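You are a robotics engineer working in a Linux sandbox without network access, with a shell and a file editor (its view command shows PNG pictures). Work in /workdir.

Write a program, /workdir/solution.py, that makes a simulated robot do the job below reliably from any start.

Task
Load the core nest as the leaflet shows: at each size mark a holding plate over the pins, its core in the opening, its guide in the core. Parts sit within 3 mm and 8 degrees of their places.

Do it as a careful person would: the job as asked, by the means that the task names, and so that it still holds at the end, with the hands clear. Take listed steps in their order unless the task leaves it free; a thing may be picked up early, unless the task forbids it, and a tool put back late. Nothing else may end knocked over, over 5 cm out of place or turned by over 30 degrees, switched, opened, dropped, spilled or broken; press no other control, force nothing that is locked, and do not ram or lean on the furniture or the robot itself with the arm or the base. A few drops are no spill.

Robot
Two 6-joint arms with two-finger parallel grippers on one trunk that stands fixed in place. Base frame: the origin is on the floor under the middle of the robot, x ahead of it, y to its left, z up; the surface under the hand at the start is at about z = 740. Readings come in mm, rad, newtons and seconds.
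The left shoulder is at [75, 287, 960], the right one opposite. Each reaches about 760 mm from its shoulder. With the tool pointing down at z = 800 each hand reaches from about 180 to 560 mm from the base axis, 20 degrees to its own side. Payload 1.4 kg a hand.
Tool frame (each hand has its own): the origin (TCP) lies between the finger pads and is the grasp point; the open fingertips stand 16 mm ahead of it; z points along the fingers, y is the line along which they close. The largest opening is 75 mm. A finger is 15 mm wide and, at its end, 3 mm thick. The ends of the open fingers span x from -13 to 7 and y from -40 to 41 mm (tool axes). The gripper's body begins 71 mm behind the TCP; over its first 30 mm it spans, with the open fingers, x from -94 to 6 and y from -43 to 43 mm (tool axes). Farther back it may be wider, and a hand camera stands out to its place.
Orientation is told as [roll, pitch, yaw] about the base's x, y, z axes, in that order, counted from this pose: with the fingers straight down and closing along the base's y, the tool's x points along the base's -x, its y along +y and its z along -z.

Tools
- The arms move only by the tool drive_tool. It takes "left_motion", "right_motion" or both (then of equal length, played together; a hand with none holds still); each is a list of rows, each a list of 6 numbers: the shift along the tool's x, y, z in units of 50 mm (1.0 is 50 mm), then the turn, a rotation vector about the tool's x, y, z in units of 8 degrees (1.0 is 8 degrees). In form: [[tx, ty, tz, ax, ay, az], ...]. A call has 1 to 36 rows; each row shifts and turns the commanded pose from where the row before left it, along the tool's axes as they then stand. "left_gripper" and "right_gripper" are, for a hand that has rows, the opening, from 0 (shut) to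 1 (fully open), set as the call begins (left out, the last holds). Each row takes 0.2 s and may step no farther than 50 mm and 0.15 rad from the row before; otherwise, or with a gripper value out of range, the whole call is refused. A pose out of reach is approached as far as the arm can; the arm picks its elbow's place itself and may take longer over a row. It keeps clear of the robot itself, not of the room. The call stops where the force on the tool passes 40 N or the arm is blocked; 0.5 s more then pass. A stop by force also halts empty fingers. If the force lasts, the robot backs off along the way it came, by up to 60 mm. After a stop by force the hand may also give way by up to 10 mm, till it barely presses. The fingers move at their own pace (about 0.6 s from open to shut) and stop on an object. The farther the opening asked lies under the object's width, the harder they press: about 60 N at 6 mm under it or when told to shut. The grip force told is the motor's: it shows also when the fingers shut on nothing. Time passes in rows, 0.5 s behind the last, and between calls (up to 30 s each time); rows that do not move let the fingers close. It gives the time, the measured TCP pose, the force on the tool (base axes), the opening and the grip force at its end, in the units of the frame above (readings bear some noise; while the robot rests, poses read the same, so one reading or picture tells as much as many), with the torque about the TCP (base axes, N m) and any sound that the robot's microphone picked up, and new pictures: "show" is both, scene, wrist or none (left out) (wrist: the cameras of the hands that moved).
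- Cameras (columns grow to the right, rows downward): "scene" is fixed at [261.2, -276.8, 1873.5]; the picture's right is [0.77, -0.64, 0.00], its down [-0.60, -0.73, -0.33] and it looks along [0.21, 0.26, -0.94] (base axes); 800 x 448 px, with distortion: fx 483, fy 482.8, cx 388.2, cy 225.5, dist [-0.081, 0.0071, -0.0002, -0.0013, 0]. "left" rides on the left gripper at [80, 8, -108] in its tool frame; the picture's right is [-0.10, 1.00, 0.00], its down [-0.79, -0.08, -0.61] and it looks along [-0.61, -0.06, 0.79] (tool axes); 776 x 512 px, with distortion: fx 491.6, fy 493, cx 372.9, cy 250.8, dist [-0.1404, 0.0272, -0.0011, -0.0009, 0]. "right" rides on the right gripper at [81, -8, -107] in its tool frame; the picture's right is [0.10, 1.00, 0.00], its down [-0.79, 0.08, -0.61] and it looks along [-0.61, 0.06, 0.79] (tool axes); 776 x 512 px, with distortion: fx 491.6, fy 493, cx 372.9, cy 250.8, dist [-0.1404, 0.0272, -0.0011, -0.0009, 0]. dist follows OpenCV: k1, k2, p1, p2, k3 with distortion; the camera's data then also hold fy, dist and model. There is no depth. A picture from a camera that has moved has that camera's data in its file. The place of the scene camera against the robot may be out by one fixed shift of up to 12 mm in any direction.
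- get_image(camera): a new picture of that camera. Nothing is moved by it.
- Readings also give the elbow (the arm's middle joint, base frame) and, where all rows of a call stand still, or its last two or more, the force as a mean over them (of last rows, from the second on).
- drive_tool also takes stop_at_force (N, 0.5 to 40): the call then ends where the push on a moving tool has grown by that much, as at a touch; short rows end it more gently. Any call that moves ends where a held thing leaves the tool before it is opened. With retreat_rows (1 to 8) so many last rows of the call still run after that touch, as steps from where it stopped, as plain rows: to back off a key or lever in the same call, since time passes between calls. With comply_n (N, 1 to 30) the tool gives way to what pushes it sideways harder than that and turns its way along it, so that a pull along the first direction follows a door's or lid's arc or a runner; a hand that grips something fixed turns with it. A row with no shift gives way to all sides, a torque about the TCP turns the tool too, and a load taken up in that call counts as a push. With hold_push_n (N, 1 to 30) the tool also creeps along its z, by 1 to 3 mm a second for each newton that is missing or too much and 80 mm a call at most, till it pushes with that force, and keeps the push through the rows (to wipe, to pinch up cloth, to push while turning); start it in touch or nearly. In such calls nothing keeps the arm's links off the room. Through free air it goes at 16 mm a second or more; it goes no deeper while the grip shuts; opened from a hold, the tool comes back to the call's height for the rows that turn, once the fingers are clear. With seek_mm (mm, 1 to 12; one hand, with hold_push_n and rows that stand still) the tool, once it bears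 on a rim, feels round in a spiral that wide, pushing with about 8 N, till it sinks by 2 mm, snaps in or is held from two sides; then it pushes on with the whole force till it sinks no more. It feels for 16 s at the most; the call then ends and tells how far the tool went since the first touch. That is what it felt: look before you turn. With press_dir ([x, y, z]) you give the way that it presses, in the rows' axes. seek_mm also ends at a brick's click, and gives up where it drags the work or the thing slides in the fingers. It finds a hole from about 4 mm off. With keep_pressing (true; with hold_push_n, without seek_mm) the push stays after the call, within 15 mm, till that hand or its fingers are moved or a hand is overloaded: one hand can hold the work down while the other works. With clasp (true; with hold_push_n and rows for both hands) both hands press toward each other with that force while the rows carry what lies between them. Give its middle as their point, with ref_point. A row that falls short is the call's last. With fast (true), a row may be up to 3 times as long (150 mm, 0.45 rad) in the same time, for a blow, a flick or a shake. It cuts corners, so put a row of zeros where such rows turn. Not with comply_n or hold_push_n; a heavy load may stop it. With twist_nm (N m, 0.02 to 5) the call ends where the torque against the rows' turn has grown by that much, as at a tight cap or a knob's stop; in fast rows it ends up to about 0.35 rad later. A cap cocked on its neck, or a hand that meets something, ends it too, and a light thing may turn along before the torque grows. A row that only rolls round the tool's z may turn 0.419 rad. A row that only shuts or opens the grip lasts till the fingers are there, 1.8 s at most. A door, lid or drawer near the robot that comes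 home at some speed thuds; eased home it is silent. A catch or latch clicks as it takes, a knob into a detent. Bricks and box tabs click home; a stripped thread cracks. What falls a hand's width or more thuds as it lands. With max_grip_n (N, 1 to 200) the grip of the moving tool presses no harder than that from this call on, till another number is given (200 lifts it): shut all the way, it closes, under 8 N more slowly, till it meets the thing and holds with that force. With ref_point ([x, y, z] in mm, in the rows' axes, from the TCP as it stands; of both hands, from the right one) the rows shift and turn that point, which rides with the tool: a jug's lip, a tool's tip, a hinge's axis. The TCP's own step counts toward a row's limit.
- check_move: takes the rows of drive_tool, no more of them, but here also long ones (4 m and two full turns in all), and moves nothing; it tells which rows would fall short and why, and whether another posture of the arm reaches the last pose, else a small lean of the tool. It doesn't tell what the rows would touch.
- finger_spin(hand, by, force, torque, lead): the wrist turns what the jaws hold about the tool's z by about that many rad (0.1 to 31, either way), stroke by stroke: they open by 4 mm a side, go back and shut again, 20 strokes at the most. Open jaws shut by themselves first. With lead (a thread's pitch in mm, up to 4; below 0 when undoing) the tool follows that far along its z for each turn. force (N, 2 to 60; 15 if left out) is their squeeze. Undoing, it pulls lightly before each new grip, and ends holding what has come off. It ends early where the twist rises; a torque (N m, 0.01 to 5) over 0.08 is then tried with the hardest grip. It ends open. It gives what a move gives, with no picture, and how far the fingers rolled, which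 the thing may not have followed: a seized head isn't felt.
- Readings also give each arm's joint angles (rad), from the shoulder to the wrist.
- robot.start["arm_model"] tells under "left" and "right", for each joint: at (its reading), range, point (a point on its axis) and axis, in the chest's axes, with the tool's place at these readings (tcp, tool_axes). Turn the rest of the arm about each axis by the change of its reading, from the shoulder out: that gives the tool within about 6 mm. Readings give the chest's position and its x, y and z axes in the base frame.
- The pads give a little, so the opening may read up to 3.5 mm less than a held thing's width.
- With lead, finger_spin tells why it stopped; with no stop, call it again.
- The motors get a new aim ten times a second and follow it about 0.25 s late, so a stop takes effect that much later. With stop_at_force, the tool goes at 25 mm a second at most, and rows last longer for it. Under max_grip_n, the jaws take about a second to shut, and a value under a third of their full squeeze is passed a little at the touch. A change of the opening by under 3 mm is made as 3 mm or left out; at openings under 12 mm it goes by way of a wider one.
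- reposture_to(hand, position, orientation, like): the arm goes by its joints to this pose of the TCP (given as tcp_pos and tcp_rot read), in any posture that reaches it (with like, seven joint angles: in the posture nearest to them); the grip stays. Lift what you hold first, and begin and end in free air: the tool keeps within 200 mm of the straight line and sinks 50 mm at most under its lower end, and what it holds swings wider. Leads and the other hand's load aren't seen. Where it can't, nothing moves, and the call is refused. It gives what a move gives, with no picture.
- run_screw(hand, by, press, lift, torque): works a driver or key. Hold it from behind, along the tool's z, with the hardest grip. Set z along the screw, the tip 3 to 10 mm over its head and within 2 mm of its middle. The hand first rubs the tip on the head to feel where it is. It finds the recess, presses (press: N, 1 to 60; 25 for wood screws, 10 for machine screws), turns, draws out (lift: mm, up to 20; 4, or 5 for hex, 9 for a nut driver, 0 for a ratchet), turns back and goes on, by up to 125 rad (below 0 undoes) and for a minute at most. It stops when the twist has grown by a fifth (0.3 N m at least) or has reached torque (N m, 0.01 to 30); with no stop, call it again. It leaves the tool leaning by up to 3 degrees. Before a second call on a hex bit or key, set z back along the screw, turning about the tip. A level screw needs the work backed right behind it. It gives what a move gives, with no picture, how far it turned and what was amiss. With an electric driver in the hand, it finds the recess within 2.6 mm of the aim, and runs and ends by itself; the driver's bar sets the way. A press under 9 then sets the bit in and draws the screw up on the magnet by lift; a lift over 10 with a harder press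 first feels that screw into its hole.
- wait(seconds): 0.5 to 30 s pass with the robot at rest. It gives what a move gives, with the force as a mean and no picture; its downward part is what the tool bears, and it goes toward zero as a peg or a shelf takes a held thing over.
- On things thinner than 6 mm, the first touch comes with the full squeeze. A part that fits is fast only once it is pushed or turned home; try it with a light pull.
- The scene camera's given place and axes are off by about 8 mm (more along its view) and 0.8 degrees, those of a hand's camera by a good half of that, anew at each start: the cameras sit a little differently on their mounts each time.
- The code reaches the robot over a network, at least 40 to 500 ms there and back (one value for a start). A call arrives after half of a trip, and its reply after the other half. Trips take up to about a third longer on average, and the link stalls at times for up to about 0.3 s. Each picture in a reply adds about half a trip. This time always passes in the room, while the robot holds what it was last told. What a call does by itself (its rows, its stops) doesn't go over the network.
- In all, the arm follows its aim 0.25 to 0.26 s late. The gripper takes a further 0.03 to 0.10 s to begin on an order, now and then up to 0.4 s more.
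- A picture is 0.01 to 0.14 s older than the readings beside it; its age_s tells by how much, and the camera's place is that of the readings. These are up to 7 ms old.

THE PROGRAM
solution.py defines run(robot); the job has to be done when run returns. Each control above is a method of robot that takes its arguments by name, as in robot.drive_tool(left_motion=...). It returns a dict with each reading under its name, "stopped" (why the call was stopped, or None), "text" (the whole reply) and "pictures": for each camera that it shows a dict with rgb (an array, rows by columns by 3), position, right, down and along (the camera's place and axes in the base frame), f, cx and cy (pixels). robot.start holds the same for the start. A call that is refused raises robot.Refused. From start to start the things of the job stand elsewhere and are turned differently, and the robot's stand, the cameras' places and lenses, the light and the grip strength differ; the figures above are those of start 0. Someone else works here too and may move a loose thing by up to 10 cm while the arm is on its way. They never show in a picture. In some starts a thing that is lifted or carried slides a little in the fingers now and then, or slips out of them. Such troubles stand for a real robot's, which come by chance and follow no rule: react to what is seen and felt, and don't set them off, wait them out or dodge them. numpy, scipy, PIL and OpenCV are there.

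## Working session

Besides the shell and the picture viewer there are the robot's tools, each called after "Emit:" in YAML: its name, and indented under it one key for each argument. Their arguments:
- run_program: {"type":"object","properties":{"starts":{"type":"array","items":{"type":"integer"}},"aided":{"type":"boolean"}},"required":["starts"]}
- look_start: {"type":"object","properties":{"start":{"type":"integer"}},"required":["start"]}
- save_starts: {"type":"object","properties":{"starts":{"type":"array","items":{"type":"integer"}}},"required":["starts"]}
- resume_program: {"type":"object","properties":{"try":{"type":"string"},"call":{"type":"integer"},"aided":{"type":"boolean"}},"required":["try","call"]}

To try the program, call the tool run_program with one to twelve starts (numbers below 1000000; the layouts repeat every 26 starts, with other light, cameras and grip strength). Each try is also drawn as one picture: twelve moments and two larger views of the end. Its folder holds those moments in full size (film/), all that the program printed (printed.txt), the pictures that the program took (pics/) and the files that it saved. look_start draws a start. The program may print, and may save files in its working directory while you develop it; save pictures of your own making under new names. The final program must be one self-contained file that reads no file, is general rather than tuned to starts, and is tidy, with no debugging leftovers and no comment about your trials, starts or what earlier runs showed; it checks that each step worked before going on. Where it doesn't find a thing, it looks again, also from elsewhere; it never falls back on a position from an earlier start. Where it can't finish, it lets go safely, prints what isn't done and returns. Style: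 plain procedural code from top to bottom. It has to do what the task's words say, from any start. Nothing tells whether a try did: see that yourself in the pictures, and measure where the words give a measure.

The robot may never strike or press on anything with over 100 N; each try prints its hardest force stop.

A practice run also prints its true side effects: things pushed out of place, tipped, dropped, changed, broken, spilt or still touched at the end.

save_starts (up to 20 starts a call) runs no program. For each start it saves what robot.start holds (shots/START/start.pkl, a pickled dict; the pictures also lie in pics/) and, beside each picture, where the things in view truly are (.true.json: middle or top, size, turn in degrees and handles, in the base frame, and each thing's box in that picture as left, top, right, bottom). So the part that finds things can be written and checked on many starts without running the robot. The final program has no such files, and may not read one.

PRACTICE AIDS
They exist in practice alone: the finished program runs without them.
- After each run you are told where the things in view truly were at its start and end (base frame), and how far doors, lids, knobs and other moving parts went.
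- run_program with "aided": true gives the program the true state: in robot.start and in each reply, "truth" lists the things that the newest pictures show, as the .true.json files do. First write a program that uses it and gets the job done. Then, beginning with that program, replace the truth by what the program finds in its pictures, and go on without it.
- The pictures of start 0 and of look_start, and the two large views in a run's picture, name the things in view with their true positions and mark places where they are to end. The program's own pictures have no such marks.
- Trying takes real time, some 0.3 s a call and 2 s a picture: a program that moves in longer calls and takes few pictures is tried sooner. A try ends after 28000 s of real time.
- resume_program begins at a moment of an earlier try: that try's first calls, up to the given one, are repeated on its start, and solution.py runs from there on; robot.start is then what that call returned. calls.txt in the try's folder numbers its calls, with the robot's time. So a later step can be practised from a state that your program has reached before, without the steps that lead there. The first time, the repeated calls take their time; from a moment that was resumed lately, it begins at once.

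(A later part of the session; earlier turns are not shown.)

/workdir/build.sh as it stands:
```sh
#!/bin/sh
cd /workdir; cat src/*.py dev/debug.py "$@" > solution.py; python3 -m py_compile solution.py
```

```bash
cd /workdir && cat src/e_find.py src/f_plan.py
```

```text
# ---------------------------------------------------------------- finding the parts

LEVELS = {"plate": (TABLE + STAND_HEIGHT, TABLE), "core": (TABLE,), "guide": (TABLE,)}
FALLEN = {"plate": ((0, 12, 25), (12, 35, 58)),  # tilts in degrees, heights of the middle
          "core": ((0, 20, 90), (20, 40, 60)),
          "guide": ((0, 45, 79, 120), (18, 40, 62))}
IN_HAND = np.array([3 * DEG, 3 * DEG, 4 * DEG, 3, 3, 3])  # how far a held part may have shifted

# Places to look at, from the nest, and those from which the search for each kind spreads out.
SWEEP = grid(range(-240, 201, 110), range(-600, 501, 120))
FIRST_LOOK = {"plate": (0, 380), "core": (-50, -340), "guide": (-50, -340)}
# Looks for a part that was lost: the place, from where it was last, the distance and the turn.
LOOKS_AFTER_LOSS = ((0, 0, 290, 0), (0, 0, 330, 60), (0, 0, 330, -60), (-160, 0, 330, 0),
                    (-80, 150, 330, 40), (-80, -150, 330, -40), (80, 150, 330, -40),
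                    (80, -150, 330, 40), (140, 0, 330, 60), (140, 0, 330, -60))


def base_of(name):
    """The thing that a part is seated on."""
    kind, size = name
    return NEST if kind == "plate" else (KINDS[KINDS.index(kind) - 1], size)


def seat_of(job, name):
    kind, size = name
    along = (size - 1) * PITCH if kind == "plate" else 0
    return job.things[base_of(name)] @ shift(along, 0, SEAT_Z[kind])


def seat_on(job, name, base, part):
    """A part's seat when its base is at this pose, the way round that is nearest to the part."""
    seat = base @ inv(job.things[base_of(name)]) @ seat_of(job, name)
    turn = yaw_of(inv(seat) @ part)
    if name[0] != "guide":
        turn -= wrap(turn, 2 * np.pi / TURNS[name[0]])
    return turned(seat, turn)


def lose(job, name):
    job.last_places[name] = job.things.pop(name)[:3, 3]
    job.seated.discard(name)


def match_near(view, name, T, span, things):
    return best_match(view, name, [settled(T)], level_shifts(span, min(2, span / 4)), things)


def refit(view, name, T, span, things):
    """Looks for a level thing within this span of a pose. Gives its pose, or None."""
    fit = fit_thing(view, name, match_near(view, name, T, span, things), things)
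    return fit.pose if fit.seen else None


def see(job, view, name, span):
    """Looks for a loose part near its known place. Notes where it is, or that it is not there."""
    T = match_near(view, name, job.things[name], span, job.things)
    fit = fit_loose(view, name, T, job.things, RESTING if is_level(T) else SLANTED)
    if fit.seen:
        job.things[name] = fit.pose
    else:
        lose(job, name)
    return fit.seen


def see_held(job, arm, view, things):
    """Measures how the held part sits in the fingers, also after it has slid in them."""
    name, T = arm.held, view.tool @ arm.in_hand
    fit = fit_thing(view, name, T, things, IN_HAND)
    if fit.quality < 0.66:
        swung = [about(view.tool[:3, 1], view.tool[:3, 3], angle) @ T
                 for angle in np.arange(-30, 31, 5) * DEG]
        slid = grid(np.arange(-14, 15, 1.5), [0], np.arange(-14, 15, 1.5)) @ view.tool[:3, :3].T
        other = fit_thing(view, name, best_match(view, name, swung, slid, {}), things, IN_HAND)
        if other.quality > fit.quality + 0.1:
            fit = other
    if fit.seen:
        arm.in_hand = inv(view.tool) @ fit.pose
    job.things[name] = view.tool @ arm.in_hand


def see_seated(job, view, name):
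    """Whether a picture shows a part down on its seat. If so, it is noted as seated."""
    base, seat = job.things[base_of(name)], seat_of(job, name)
    seen = refit(view, base_of(name), base, 8, {**job.things, name: seat})
    slack = 5.0 if seen is None or name[0] == "plate" else 2.5
    base = base if seen is None else seen
    there = seat_on(job, name, base, seat)
    T = refit(view, name, there, slack, {**job.things, base_of(name): base})
    if T is None or np.abs((inv(there) @ T)[:3, 3]).max() > slack or not is_level(T):
        return False
    job.things[name] = seat
    job.seated.add(name)
    return True


def spot_standing(job, view, name):
    """Looks all over a picture for a part that stands on the table or on the stand."""
    kind = name[0]
    for place in [place for z in LEVELS[kind] for place in likely_spots(view, name, z, 8)]:
        if any(np.linalg.norm(T[:2, 3] - place[:2]) < 20 for T in job.things.values()):
            continue
        fit = fit_upright(view, name, place, job.things)
        if fit.quality > QUALITY[kind] + 0.1 and fit.count >= 44 and all(
                fit_upright(view, (kind, size), place, job.things).quality < fit.quality - 0.08
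                for size in range(3) if size != name[1]):
            job.things[name] = fit.pose
            return True
    return False


def fallen_poses(kind):
    """Ways in which a dropped part may lie, with its middle over the origin."""
    tilts, heights = FALLEN[kind]
    poses = []
    for tilt in tilts:
        headings = {0: [0], 90: range(0, 180, 15)}.get(tilt, range(0, 360, 45 if tilt < 40 else 15))
        yaws = [0] if kind == "guide" else range(0, 90, 18)
        for heading, yaw, height in grid(headings, yaws, heights):
            axes = rot([0, 0, heading * DEG]) @ rot([0, tilt * DEG, 0]) @ rot([0, 0, yaw * DEG])
            poses.append(pose(axes, (0, 0, height)) @ shift(z=-HEIGHT[kind] / 2))
    return poses


def is_plausible(job, view, name, T):
    """Whether a part at T rests on something, and is not a known one of another size."""
    points = apply(T, part_points(name))
    height = points[:, 2].min() - TABLE
    gap = min(distance_to(other, apply(inv(where), points)).min()
              for other, where in job.things.items())
    middle = np.array([0, 0, HEIGHT[name[0]] / 2])
    twins = [project(view, apply(where, middle)) - project(view, apply(T, middle))
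             for other, where in job.things.items() if other[0] == name[0]]
    return (height > -8 and gap > -8 and (height < STAND_HEIGHT + 8 or gap < 8)
            and all(np.linalg.norm(twin) > 12 for twin in twins))


def spot_fallen(job, view, name, place):
    """Looks around a place for a part that may lie at any slant and on other things."""
    lying = fallen_poses(name[0])
    poses = [shift(*place + tile) @ T for tile in level_shifts(80, 80) for T in lying]
    poses = matches(view, name, poses, level_shifts(40, 5), {}, 3.5, 60)[:150]
    poses = [best_match(view, name, [T], level_shifts(4.5, 1.5), {}) for T in poses]
    fits = [fit_thing(view, name, T, {}, LOOSE) for T in poses]
    fits = [fit_loose(view, name, fit.pose, job.things, LOOSE, 5)
            for fit in fits if fit.quality > 0.35]
    fits = [fit for fit in fits if fit.quality > 0.62 and fit.support > 40
            and is_plausible(job, view, name, fit.pose)]
    if fits:
        job.things[name] = max(fits, key=lambda fit: fit.support).pose
    return bool(fits)


def confirm(job, name):
    """Looks again, from elsewhere, at a part that was spotted. Forgets it if it is not there."""
    T = job.things[name]
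    for distance, turn in grid((250, 330), (30 * DEG, -30 * DEG, 0)):
        view = look_at(job, job.arms[int(T[1, 3] < 0)], T[:3, 3], distance, turn)
        if view:
            near = match_near(view, name, T, 12, job.things)
            fit = fit_loose(view, name, near, job.things, LOOSE)
            if fit.quality > 0.62 and fit.support > 24:
                job.things[name] = fit.pose
                return
    del job.things[name]


def spot(job, view, name, place):
    """Looks for a part in a picture of a place. One that was lost may lie anywhere, anyhow."""
    if name not in job.last_places:
        spot_standing(job, view, name)
    elif base_of(name) in job.seated and see_seated(job, view, name):
        return
    elif spot_standing(job, view, name) or spot_fallen(job, view, name, place):
        confirm(job, name)


def survey(job, names):
    """Looks from place to place till these parts are all found. Tells whether they are."""
    around = SWEEP[np.argsort(np.linalg.norm(SWEEP - FIRST_LOOK[names[0][0]], axis=1))]
    looks = [(job.last_places[name][:2] + (x, y), distance, turn * DEG)
             for name in names if name in job.last_places
             for x, y, distance, turn in LOOKS_AFTER_LOSS]
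    looks += [(place, 330, 0) for place in job.things[NEST][:2, 3] + around]
    for (x, y), distance, turn in looks:
        missing = [name for name in names if name not in job.things]
        place = np.array([x, y, TABLE])
        view = missing and look_at(job, job.arms[int(y < 0)], place, distance, turn)
        for name in missing if view else ():
            spot(job, view, name, place)
    return all(name in job.things for name in names)


# ---------------------------------------------------------------- planning a transfer

TIP_LEVEL = {"plate": 1.5, "core": 15.5, "guide": 26.5}  # the fingertips over a part's underside
EASY_LEAN = 21 * DEG  # beyond it the camera sees a seat too flatly
DRAG_LENGTH = 80.0
LYING = {"plate": 0.0, "core": 90 * DEG, "guide": 79 * DEG}  # a part's tilt when on its side


def leans(least, most):
    return sorted(np.arange(least, most + 1e-6, 4 * DEG), key=abs)


def ways_round(name, T):
    """The poses in which a part looks as it does at T. A core on its side has no top."""
    count, ways = TURNS[name[0]], [T]
    if name[0] == "core" and is_toppled(T):
        ways.append(T @ pose(DOWN, (0, 0, HEIGHT["core"])))
    return [turned(way, 2 * np.pi * turn / count) for way in ways for turn in range(count)]


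def grasps(name, lean):
    """The tool's poses, in a part's frame, for taking it: a plate by a wall, others centrally."""
    height = TIP_LEVEL[name[0]] + 7 * np.cos(lean) + 6.5 * abs(np.sin(lean))
    ways = [(0, 0)]
    if name[0] == "plate":
        middle = PLATE_RADIUS - grip_width(name) / 2
        ways = grid((90 * DEG, 0), (middle, -middle))
    return [flat((0, 0, height), yaw) @ pose(tool_axes(0, lean), (0, aside, 0)) @ shift(z=-9)
            for yaw, aside in ways]


def has_room(job, name, T, grasp):
    """Whether the open gripper is clear of all else as it takes a part that lies at T."""
    points = gripper_points(grip_width(name) + 12)
    margins = 0.1 * (TIP[2] - points[:, 2])
    points = apply(T @ grasp, points)
    points[:, 2] -= margins
    floor = apply(T, part_points(name))[:, 2].min()
    return points[:, 2].min() > floor + 0.5 and clearance(job, points, [name]) > 1.0


def easiest(job, arm, name, places, grasp):
    """Of these (cost, place) pairs and the ways round, the easiest for an arm with this grasp."""
    options = [(cost + strain(arm, T @ grasp), T)
               for cost, place in places for T in ways_round(name, place)]
    for cost, T in sorted(options, key=lambda option: option[0]):
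        if np.isinf(cost):
            break
        cost += strain(arm, lifted(T @ grasp, 35))
        if np.isfinite(cost) and has_room(job, name, T, grasp):
            return cost, T
    return np.inf, None


def plan_transfer(job, name, source, places, leans):
    """The first of these leans with which a grasp takes a part from its source to a place."""
    for lean in leans:
        plans = []
        for arm in job.arms:
            for grasp in grasps(name, lean):
                cost, start = easiest(job, arm, name, [(0, source)], grasp)
                if np.isfinite(cost):
                    more, end = easiest(job, arm, name, places, grasp)
                    plans.append(SimpleNamespace(arm=arm, grasp=grasp, start=start, end=end,
                                                 lean=lean, cost=cost + more, seating=False))
        best = min(plans, key=lambda plan: plan.cost, default=None)
        if best and np.isfinite(best.cost):
            return best
    return None


def free_spots(job, name, tilt=0.0):
    """Places on the table before the nest where a part can be set down for a new grasp."""
    points, slant = part_points(name), twist([0, tilt, 0, 0, 0, 0])
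    z = -NEST_HEIGHT - apply(slant, points)[:, 2].min()
    yaws = range(0, 360, 45) if tilt else range(0, 360 // TURNS[name[0]], 30)
    spots = [job.things[NEST] @ flat((x, y, z), yaw * DEG) @ slant
             for x, y, yaw in grid(range(-200, 201, 50), (-140, -175), yaws)]
    return [spot for spot in spots if clearance(job, apply(spot, points), [name]) > 18]


def choose_transfer(job, name, most_lean):
    """A plan that takes a part to its seat, or else to a spot from where that is easy."""
    source, seat = settled(job.things[name]), [(0, seat_of(job, name))]
    best = plan_transfer(job, name, seat[0][1], seat, leans(0, 52 * DEG))
    if best is None:
        return None
    plan = plan_transfer(job, name, source, seat, leans(0, max(EASY_LEAN, best.lean + 4 * DEG)))
    if plan:
        plan.seating = True
        return plan
    onward = [(plan_transfer(job, name, spot, seat, leans(0, best.lean + 4 * DEG)), spot)
              for spot in free_spots(job, name)]
    spots = [(plan.cost / 2 + 5 * plan.lean, spot) for plan, spot in onward if plan]
    tries = leans(-48 * DEG, most_lean)
    if is_level(source):  # leaning back is for a part close to the robot
        tries.sort(key=lambda lean: lean < -DEG)
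    return plan_transfer(job, name, source, spots, tries)


def plan_laying(job, name):
    """A plan that moves a toppled part, still on its side, to where it can be stood up."""
    onward = [(plan_transfer(job, name, spot, [(0, spot)], [-40 * DEG]), spot)
              for spot in free_spots(job, name, LYING[name[0]])]
    spots = [(plan.cost / 2, spot) for plan, spot in onward if plan]
    return plan_transfer(job, name, job.things[name], spots, leans(32 * DEG, 88 * DEG)[::-1])


def plan_drag(job, name):
    """A way to draw a far core nearer, with the shut fingertips lying on their side in its bore."""
    source = upright(job.things[name])
    arm = min(job.arms, key=lambda arm: np.linalg.norm(source[:3, 3] - arm.points[0]))
    bearing = np.arctan2(*(source[:3, 3] - arm.points[0])[1::-1])
    tip = source[:3, 3] + (0, 0, HEIGHT["core"] - 6)
    for lean, swerve, roll in grid(range(30, 67, 3), (0, 15, -15, 30, -30), (90, -90)) * DEG:
        axes = tool_axes(bearing + swerve, lean) @ rot([0, 0, roll])
        hook = pose(axes, tip - axes @ TIP)
        if not np.isfinite(strain(arm, hook) + strain(arm, lifted(hook, 35))):
            continue
        for turn in np.array([0, 15, -15, 30, -30, 45, -45]) * DEG:
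            way = rot([0, 0, bearing + turn]) @ (-DRAG_LENGTH, 0, 0)
            points = np.vstack([apply(hook, SHUT_GRIPPER), apply(source, part_points(name))])
            swept = np.vstack([points + share * way for share in np.linspace(0.1, 1.1, 8)])
            if (abs(turn - swerve) < 20 * DEG and clearance(job, swept, [name]) > 8
                    and np.isfinite(strain(arm, shift(*way) @ hook))):
                return SimpleNamespace(arm=arm, hook=inv(source) @ hook, way=way)
    return None
```

```bash
cd /workdir && cat src/g_skills.py src/h_job.py; cat dev/debug.py
```

```text
# ---------------------------------------------------------------- taking and placing

LIGHT_PUSH, FIRM_PUSH = 15.0, 26.0  # how far the command lies below a part that bears on something


def draw_off(arm):
    move_to(arm, lifted(tool_pose(arm), 45))
    command_afresh(arm)


def release(job, arm):
    """Opens the fingers a little and draws them off upward."""
    job.things[arm.held], arm.held = tool_pose(arm) @ arm.in_hand, None
    relax(arm)
    set_fingers(arm, arm.opening + 10)
    draw_off(arm)


def poised(job, name, grasp, gap):
    """A grasp, raised in the plane of the jaws till its fingertips are this far over the part."""
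    part = settled(job.things[name])
    T = part @ grasp
    up = np.array([0, 0, 1]) - T[2, 1] * T[:3, 1]
    tips = apply(T, np.array([[6.5, 0, TIP[2]], [-6.0, 0, TIP[2]]]))
    near = apply(part, part_points(name))[:, 2].max() - tips[:, 2].min()
    return shift(*up / up[2] * (min(near, 30) + gap)) @ T


def pick(job, name, plan):
    """Takes a part and lifts it. Tells whether it is in the hand."""
    arm, grasp = plan.arm, plan.grasp
    take_turn(job, arm)
    job.things[name] = plan.start
    travel(job, arm, poised(job, name, grasp, 35), grip_width(name) + 14)
    for span, gap in ((20, 10), (4, 4)):
        if not see(job, look(arm), name, span):
            return False
        if np.linalg.norm(untwist(inv(plan.start) @ job.things[name])[:3]) > 25 * DEG:
            return False
        move_to(arm, poised(job, name, grasp, gap), 3.5)
    move_to(arm, settled(job.things[name]) @ grasp, 2.5)
    arm.in_hand = inv(tool_pose(arm)) @ job.things[name]
    arm.in_hand[1, 3] = inv(grasp)[1, 3]  # the fingers centre it
    set_fingers(arm, 0)
    if not is_holding(arm, name):
        lose(job, name)
        set_fingers(arm, max(arm.opening, grip_width(name)) + 10)
        draw_off(arm)
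        return False
    arm.held = name
    move_to(arm, lifted(tool_pose(arm), 25), 8)
    see_held(job, arm, look(arm), {})
    return True


def drag(job, name, plan):
    """Draws a core over the table toward the robot."""
    arm = plan.arm
    take_turn(job, arm)
    travel(job, arm, lifted(upright(job.things[name]) @ plan.hook, 45), 0)
    if see(job, look(arm), name, 14):
        hook = upright(job.things[name]) @ plan.hook
        move_to(arm, lifted(hook, 14), 3)
        move_to(arm, hook)
        arm.pressing = 6.0
        move_to(arm, shift(*plan.way) @ hook, pace=0.3)
        arm.pressing = 0.0
        relax(arm)
        job.things[name] = shift(*(tool_pose(arm) - hook)[:2, 3]) @ job.things[name]
        lose(job, name)
        draw_off(arm)


def set_down(job, arm, place):
    """Puts the held part on the table."""
    name = arm.held
    travel(job, arm, lifted(place @ inv(arm.in_hand), 20))
    see_held(job, arm, look(arm), {})
    move_to(arm, lifted(place @ inv(arm.in_hand), -6), pace=0.25)
    release(job, arm)
    job.things[name][:3, :3] = place[:3, :3]
    see(job, look(arm), name, 10)


def lower_onto(arm, seat, rim):
    """Steps the held part down, steering it till it is past the rim, then presses it home."""
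    for _ in range(20):
        part = tool_pose(arm) @ arm.in_hand
        offset, height = (part - seat)[:2, 3], (part - seat)[2, 3]
        aside = np.linalg.norm(offset)
        if aside > 7 or height < rim - 5:
            break
        down = np.clip((FIRM_PUSH if aside < 1.5 else LIGHT_PUSH) - push_of(arm), -2, 2.5)
        turn = about(np.array([0, 0, 1]), part[:3, 3], 0.5 * yaw_of(inv(part) @ seat))
        nudge(arm, shift(*np.clip(-0.6 * offset, -1.5, 1.5), -down) @ turn)
    if height >= rim - 5 or aside > 4:
        return False
    for push in (LIGHT_PUSH, FIRM_PUSH):
        height = (tool_pose(arm) @ arm.in_hand - seat)[2, 3]
        steps = int((height + push - push_of(arm)) / 2)
        if height > 2 and steps > 0:
            nudge(arm, shift(z=-2), steps)
    return (tool_pose(arm) @ arm.in_hand - seat)[2, 3] < 6


def insert(job, arm, end):
    """Steers the held part onto its seat, seeing the two in one picture, and lets go."""
    name, below = arm.held, base_of(arm.held)
    rim = RIM_Z[name[0]] - SEAT_Z[name[0]]
    travel(job, arm, lifted(end @ inv(arm.in_hand), rim + 27))
    base, sighted = job.things[below], below == NEST
    for nearer in (0.0, 1.2, 0.0, -1.2, 1.2):  # distance is what the camera judges least well
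        for span, gap in ((16, 17), (5, 11)):
            view = look(arm)
            see_held(job, arm, view, {below: base})
            seen = refit(view, below, base, span, job.things)
            if seen is not None:
                base, sighted = seen, True
            seat = seat_on(job, name, base, job.things[name])
            move_to(arm, lifted(seat @ inv(arm.in_hand), rim + gap), 4)
        if not sighted:
            return lose(job, below)
        toward = (view.camera - seat)[:2, 3]
        if lower_onto(arm, shift(*nearer * toward / np.linalg.norm(toward)) @ seat, rim):
            release(job, arm)
            if not see_seated(job, look(arm), name):
                lose(job, name)
            return
        move_to(arm, lifted(tool_pose(arm), 28))


# ---------------------------------------------------------------- the job

PARTS = [(kind, size) for kind in KINDS for size in range(3)]
MOST_STEPS = 14  # for one part


def clear_hand(job, arm):
    """Gets a hand empty and clear after a step that went wrong."""
    name, arm.pressing = arm.held, 0.0
    if name and not is_holding(arm, name):
        job.things[name], arm.held = tool_pose(arm) @ arm.in_hand, None
        lose(job, name)
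    if arm.upset:
        arm.upset = False
        command_afresh(arm)
        if not arm.held:
            draw_off(arm)
    if arm.held:
        spots = [(9 * tilt, spot) for tilt in (0, LYING[name[0]])
                 for spot in free_spots(job, name, tilt)]
        spot = easiest(job, arm, name, spots, inv(arm.in_hand))[1]
        if spot is not None:
            return set_down(job, arm, spot)
        move_to(arm, lifted(tool_pose(arm), -20), pace=0.25)
        release(job, arm)
        lose(job, name)


def attempt(job, step, *arguments):
    """Runs a step with both hands empty, and again after a mishap. Gives its result."""
    for _ in range(3):
        try:
            for arm in job.arms:
                clear_hand(job, arm)
            return step(job, *arguments)
        except Mishap:
            continue
    return False


def advance(job, name):
    """Takes the next step toward seating a part."""
    if name not in job.things:
        if not survey(job, [name]):
            job.steps[name] += MOST_STEPS // 2
        return
    plan = choose_transfer(job, name, 36 * DEG)
    if plan is None and name[0] == "core" and is_level(job.things[name]):
        pull = plan_drag(job, name)
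        if pull:
            return drag(job, name, pull)
    plan = plan or choose_transfer(job, name, 56 * DEG)
    if plan is None and is_toppled(job.things[name]):
        plan = plan_laying(job, name)
    if plan is None:
        lose(job, name)
    elif pick(job, name, plan):
        (insert if plan.seating else set_down)(job, plan.arm, plan.end)


def load(job):
    """Seats the parts in their order, as far as that can be done."""
    while True:
        due = [name for name in PARTS if name not in job.seated and base_of(name) in job.seated
               and job.steps[name] < MOST_STEPS]
        if not due:
            return
        job.steps[due[0]] += 1
        attempt(job, advance, due[0])


def inspect(job, name):
    """Looks at a seated part from above. If it no longer shows on its seat, it counts as lost."""
    place = job.things[name][:3, 3]
    view = look_at(job, job.arms[int(place[1] < 0)], place, 240)
    if view and not see_seated(job, view, name):
        lose(job, name)


def run(robot):
    job = SimpleNamespace(arms=[make_arm(robot, hand) for hand in HANDS], working=None, things={},
                          last_places={}, seated={NEST}, steps=dict.fromkeys(PARTS, 0))
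    if (all(attempt(job, calibrate_camera, arm) for arm in job.arms) and attempt(job, search_nest)
            and all(attempt(job, calibrate_arm, arm) for arm in job.arms)):
        attempt(job, survey, PARTS[3:])
        attempt(job, survey, PARTS[:3])
        load(job)
        for name in PARTS[6:]:
            if name in job.seated:
                attempt(job, inspect, name)
        load(job)
    if job.working:
        attempt(job, park, job.working)
    for kind, size in PARTS:
        if (kind, size) not in job.seated:
            print(f"Not done: the {SIZES[size]} {kind} is not seated.")


# ================================================================ development only
import pickle, time, traceback
np.set_printoptions(precision=1, suppress=True, linewidth=200)
LOG = []; STATE = SimpleNamespace(call=0, t=0.0, view=0, quiet=0, job=None)
NOTES = open('notes.txt', 'w')
def say(*a):
    print('[%d %.0fs]' % (STATE.call, STATE.t), *a, flush=True, file=NOTES)
    if str(a[0]).startswith(('NOT', 'SURVEY', 'PICK', 'END', '!')): print('[%d]' % STATE.call, ' '.join(map(str, a))[:130], flush=True)
def fmt(T): return None if T is None else '%s yaw %.1f tilt %.1f' % (T[:3, 3], yaw_of(T) / DEG, tilt_of(T) / DEG)
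def lastq(name):
    f = [l for l in LOG[-40:] if l[0] == 'fit' and l[2] == name]
    return 'q %.2f/%d' % f[-1][-2:] if f else 'q -'
class Spy:
    def __init__(self, robot): self.robot = robot; self.start = robot.start; self.Refused = robot.Refused
    def __getattr__(self, name):
        def call(**kw):
            r = getattr(self.robot, name)(**kw)
            STATE.call += 1; STATE.t = r.get('time', STATE.t)
            for p in (r.get('pictures') or {}).values(): p['call'] = STATE.call
            LOG.append(('call', STATE.call, name, dict(kw), {k: v for k, v in r.items() if k != 'pictures'}))
            extra = [l for l in r['text'].split('\n') if l and not l.startswith(('left_', 'right_', 'left joints', 'right joints', 'chest', 'time', 'stops so', 'truth'))]
            if name != 'get_image' and (extra or r.get('stopped')): say('NOTE', name, extra)
            return r
        return call
def hook(name):
    def deco(f):
        orig = globals()[name]; globals()[name] = lambda *a, **k: f(orig, *a, **k)
    return deco
@hook('make_view')
def _(orig, picture, tool, mount, opening):
    v = orig(picture, tool, mount, opening); STATE.view += 1; v.id = STATE.view
    LOG.append(('view', v.id, picture.get('call', 0), 'left' if mount[1, 3] > 0 else 'right', {k: x for k, x in picture.items() if k != 'rgb'}, tool, mount, opening))
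    return v
@hook('fit_thing')
def _(orig, view, name, T, things, *a, **k):
    f = orig(view, name, T, things, *a, **k)
    LOG.append(('fit', view.id, name, T, dict(things), a, k, f.pose, f.quality, f.count))
    return f
@hook('drive')
def _(orig, arm, path, *a, **k):
    q0 = arm.joints; r = orig(arm, path, *a, **k)
    LOG.append(('drive', STATE.call, arm.hand, q0, np.array(path), arm.joints, arm.command, sag(arm, arm.joints), arm.held, tool_pose(arm)[:3, 3] - tool_pose(arm, path[-1])[:3, 3]))
    return r
@hook('find_fingers')
def _(orig, arm, picture):
    m, q = orig(arm, picture); say('fingers', arm.hand, m[:3, 3], '%.2f' % q); return m, q
@hook('calibrate_arm')
def _(orig, job, arm):
    STATE.job = job; r = orig(job, arm); e = arm.errors
    gaps = np.array([untwist(inv(job.things[NEST]) @ tool_pose(arm, j) @ n) for j, n in arm.sightings])
    say('calibrated', arm.hand, len(gaps), 'worst %.1f' % np.linalg.norm(gaps / SIGHTING_SPREAD, axis=1).max(), 'rms', np.sqrt((gaps[:, 3:] ** 2).mean(0)), 'errors', e[:3], e[3:11] / DEG, e[11:], 'nest', job.things[NEST][:2, 3]); return r
@hook('add_sighting')
def _(orig, job, arm, view, seen):
    n = len(arm.sightings); orig(job, arm, view, seen)
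    if len(arm.sightings) <= n: say('! sighting dropped', arm.hand, n)
@hook('look')
def _(orig, arm):
    n = STATE.call; v = orig(arm)
    if STATE.call - n > 2: say('waited', STATE.call - n - 1)
    return v
@hook('spot')
def _(orig, job, view, name, place):
    orig(job, view, name, place)
    if name in job.things: say('spotted', name, fmt(job.things[name]), qof(job.things[name]))
    elif name in job.last_places: say('  not in view', view.picture['call'], place)
def qof(T):
    q = [l for l in LOG if l[0] == 'fit' and l[7] is T]
    return 'q %.2f/%d' % q[-1][-2:] if q else ''
@hook('confirm')
def _(orig, job, name):
    say('  candidate', name, fmt(job.things[name]), qof(job.things[name])); orig(job, name)
    if name not in job.things: say('NOT CONFIRMED', name, lastq(name))
@hook('plan_laying')
def _(orig, job, name):
    p = orig(job, name); say('LAY', name, p and (p.arm.hand, round(p.lean / DEG), p.end[:2, 3])); return p
@hook('survey')
def _(orig, job, names):
    r = orig(job, names)
    if not r: say('SURVEY MISSED', [n for n in names if n not in job.things])
    return r
@hook('lose')
def _(orig, job, name):
    say('lost', name, fmt(job.things[name])); return orig(job, name)
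@hook('expect')
def _(orig, arm, ok):
    if not ok: say('! mishap', arm.hand, arm.held, arm.opening, arm.reply['stopped'], tool_pose(arm)[:3, 3])
    return orig(arm, ok)
@hook('choose_transfer')
def _(orig, job, name, most):
    t = time.process_time(); p = orig(job, name, most); say('PLAN', name, p and (p.arm.hand, round(p.lean / DEG), p.seating, p.end[:2, 3]), '%.1fs' % (time.process_time() - t)); return p
@hook('plan_drag')
def _(orig, job, name):
    p = orig(job, name); say('DRAG', name, fmt(job.things[name]), p and (p.arm.hand, 'lean %.0f' % (np.arccos(-p.hook[2, 2]) / DEG), p.way)); return p
@hook('see')
def _(orig, job, view, name, span):
    r = orig(job, view, name, span)
    if not r: say('NOT SEEN', name, span, lastq(name))
    elif not is_level(job.things[name]): say('  seen', fmt(job.things[name]), lastq(name))
    return r
@hook('see_held')
def _(orig, job, arm, view, things):
    before = arm.in_hand; orig(job, arm, view, things); d = untwist(arm.in_hand @ inv(before)); d[3:] = arm.in_hand[:3, 3] - before[:3, 3]
    if arm.in_hand is before: say('HELD NOT SEEN', lastq(arm.held))
    elif np.abs(d[3:]).max() > 2.5 or np.abs(d[:3]).max() > 3 * DEG: say('HELD SHIFTED', d[3:], d[:3] / DEG, lastq(arm.held))
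@hook('pick')
def _(orig, job, name, plan):
    r = orig(job, name, plan)
    if r: d = untwist(plan.grasp @ plan.arm.in_hand); say('  picked', plan.arm.opening, d[3:], d[:3] / DEG, lastq(name))
    else: say('PICK FAILED', plan.arm.opening)
    return r
@hook('nudge')
def _(orig, arm, change, count=1):
    orig(arm, change, count); T = tool_pose(arm) @ arm.in_hand
    LOG.append(('nudge', STATE.call, (T - STATE.seat)[:3, 3], untwist(inv(STATE.seat) @ T)[:3] / DEG, count))
@hook('lower_onto')
def _(orig, arm, seat, rim):
    n = len(LOG); STATE.seat = seat; name = arm.held; q = lastq(name), lastq(base_of(name)), 'base', (seat - seat_of(STATE.job, name))[:3, 3]
    r = orig(arm, seat, rim); D = [l for l in LOG[n:] if l[0] == 'nudge']
    say('  lowered' if r else 'NOT LOWERED', len(D), *q, 'end', (tool_pose(arm) @ arm.in_hand - seat)[:3, 3], 'F', arm.reply[arm.hand + '_wrist_force'])
    say('     path', *['%.1f,%.1f,%.0f' % (*l[2][:2], l[2][2] - rim) for l in D])
    return r
@hook('see_seated')
def _(orig, job, view, name):
    r = orig(job, view, name); F = {l[2]: l for l in LOG if l[0] == 'fit' and l[1] == view.id}
    g = inv(F[base_of(name)][7] @ inv(job.things[base_of(name)]) @ seat_of(job, name)) @ F[name][7]; d = '%s tilt %.1f' % (g[:3, 3], tilt_of(g) / DEG)
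    say('SEATED' if r else 'NOT SEATED' if name in job.things else 'not at seat', name, d, lastq(name), lastq(base_of(name))); return r
@hook('run')
def _(orig, robot):
    try: orig(Spy(robot))
    except Exception: traceback.print_exc(file=__import__('sys').stdout)
    say('END cpu %.0f' % time.process_time())
    pickle.dump(LOG, open('log.pkl', 'wb'))
```

```bash
cd /workdir && ./build.sh && rm -rf old/src_033 && cp -r src old/src_033 && df -h /workdir | tail -1
```

```text
/dev/vda        252G   11G   71G  13% /
```

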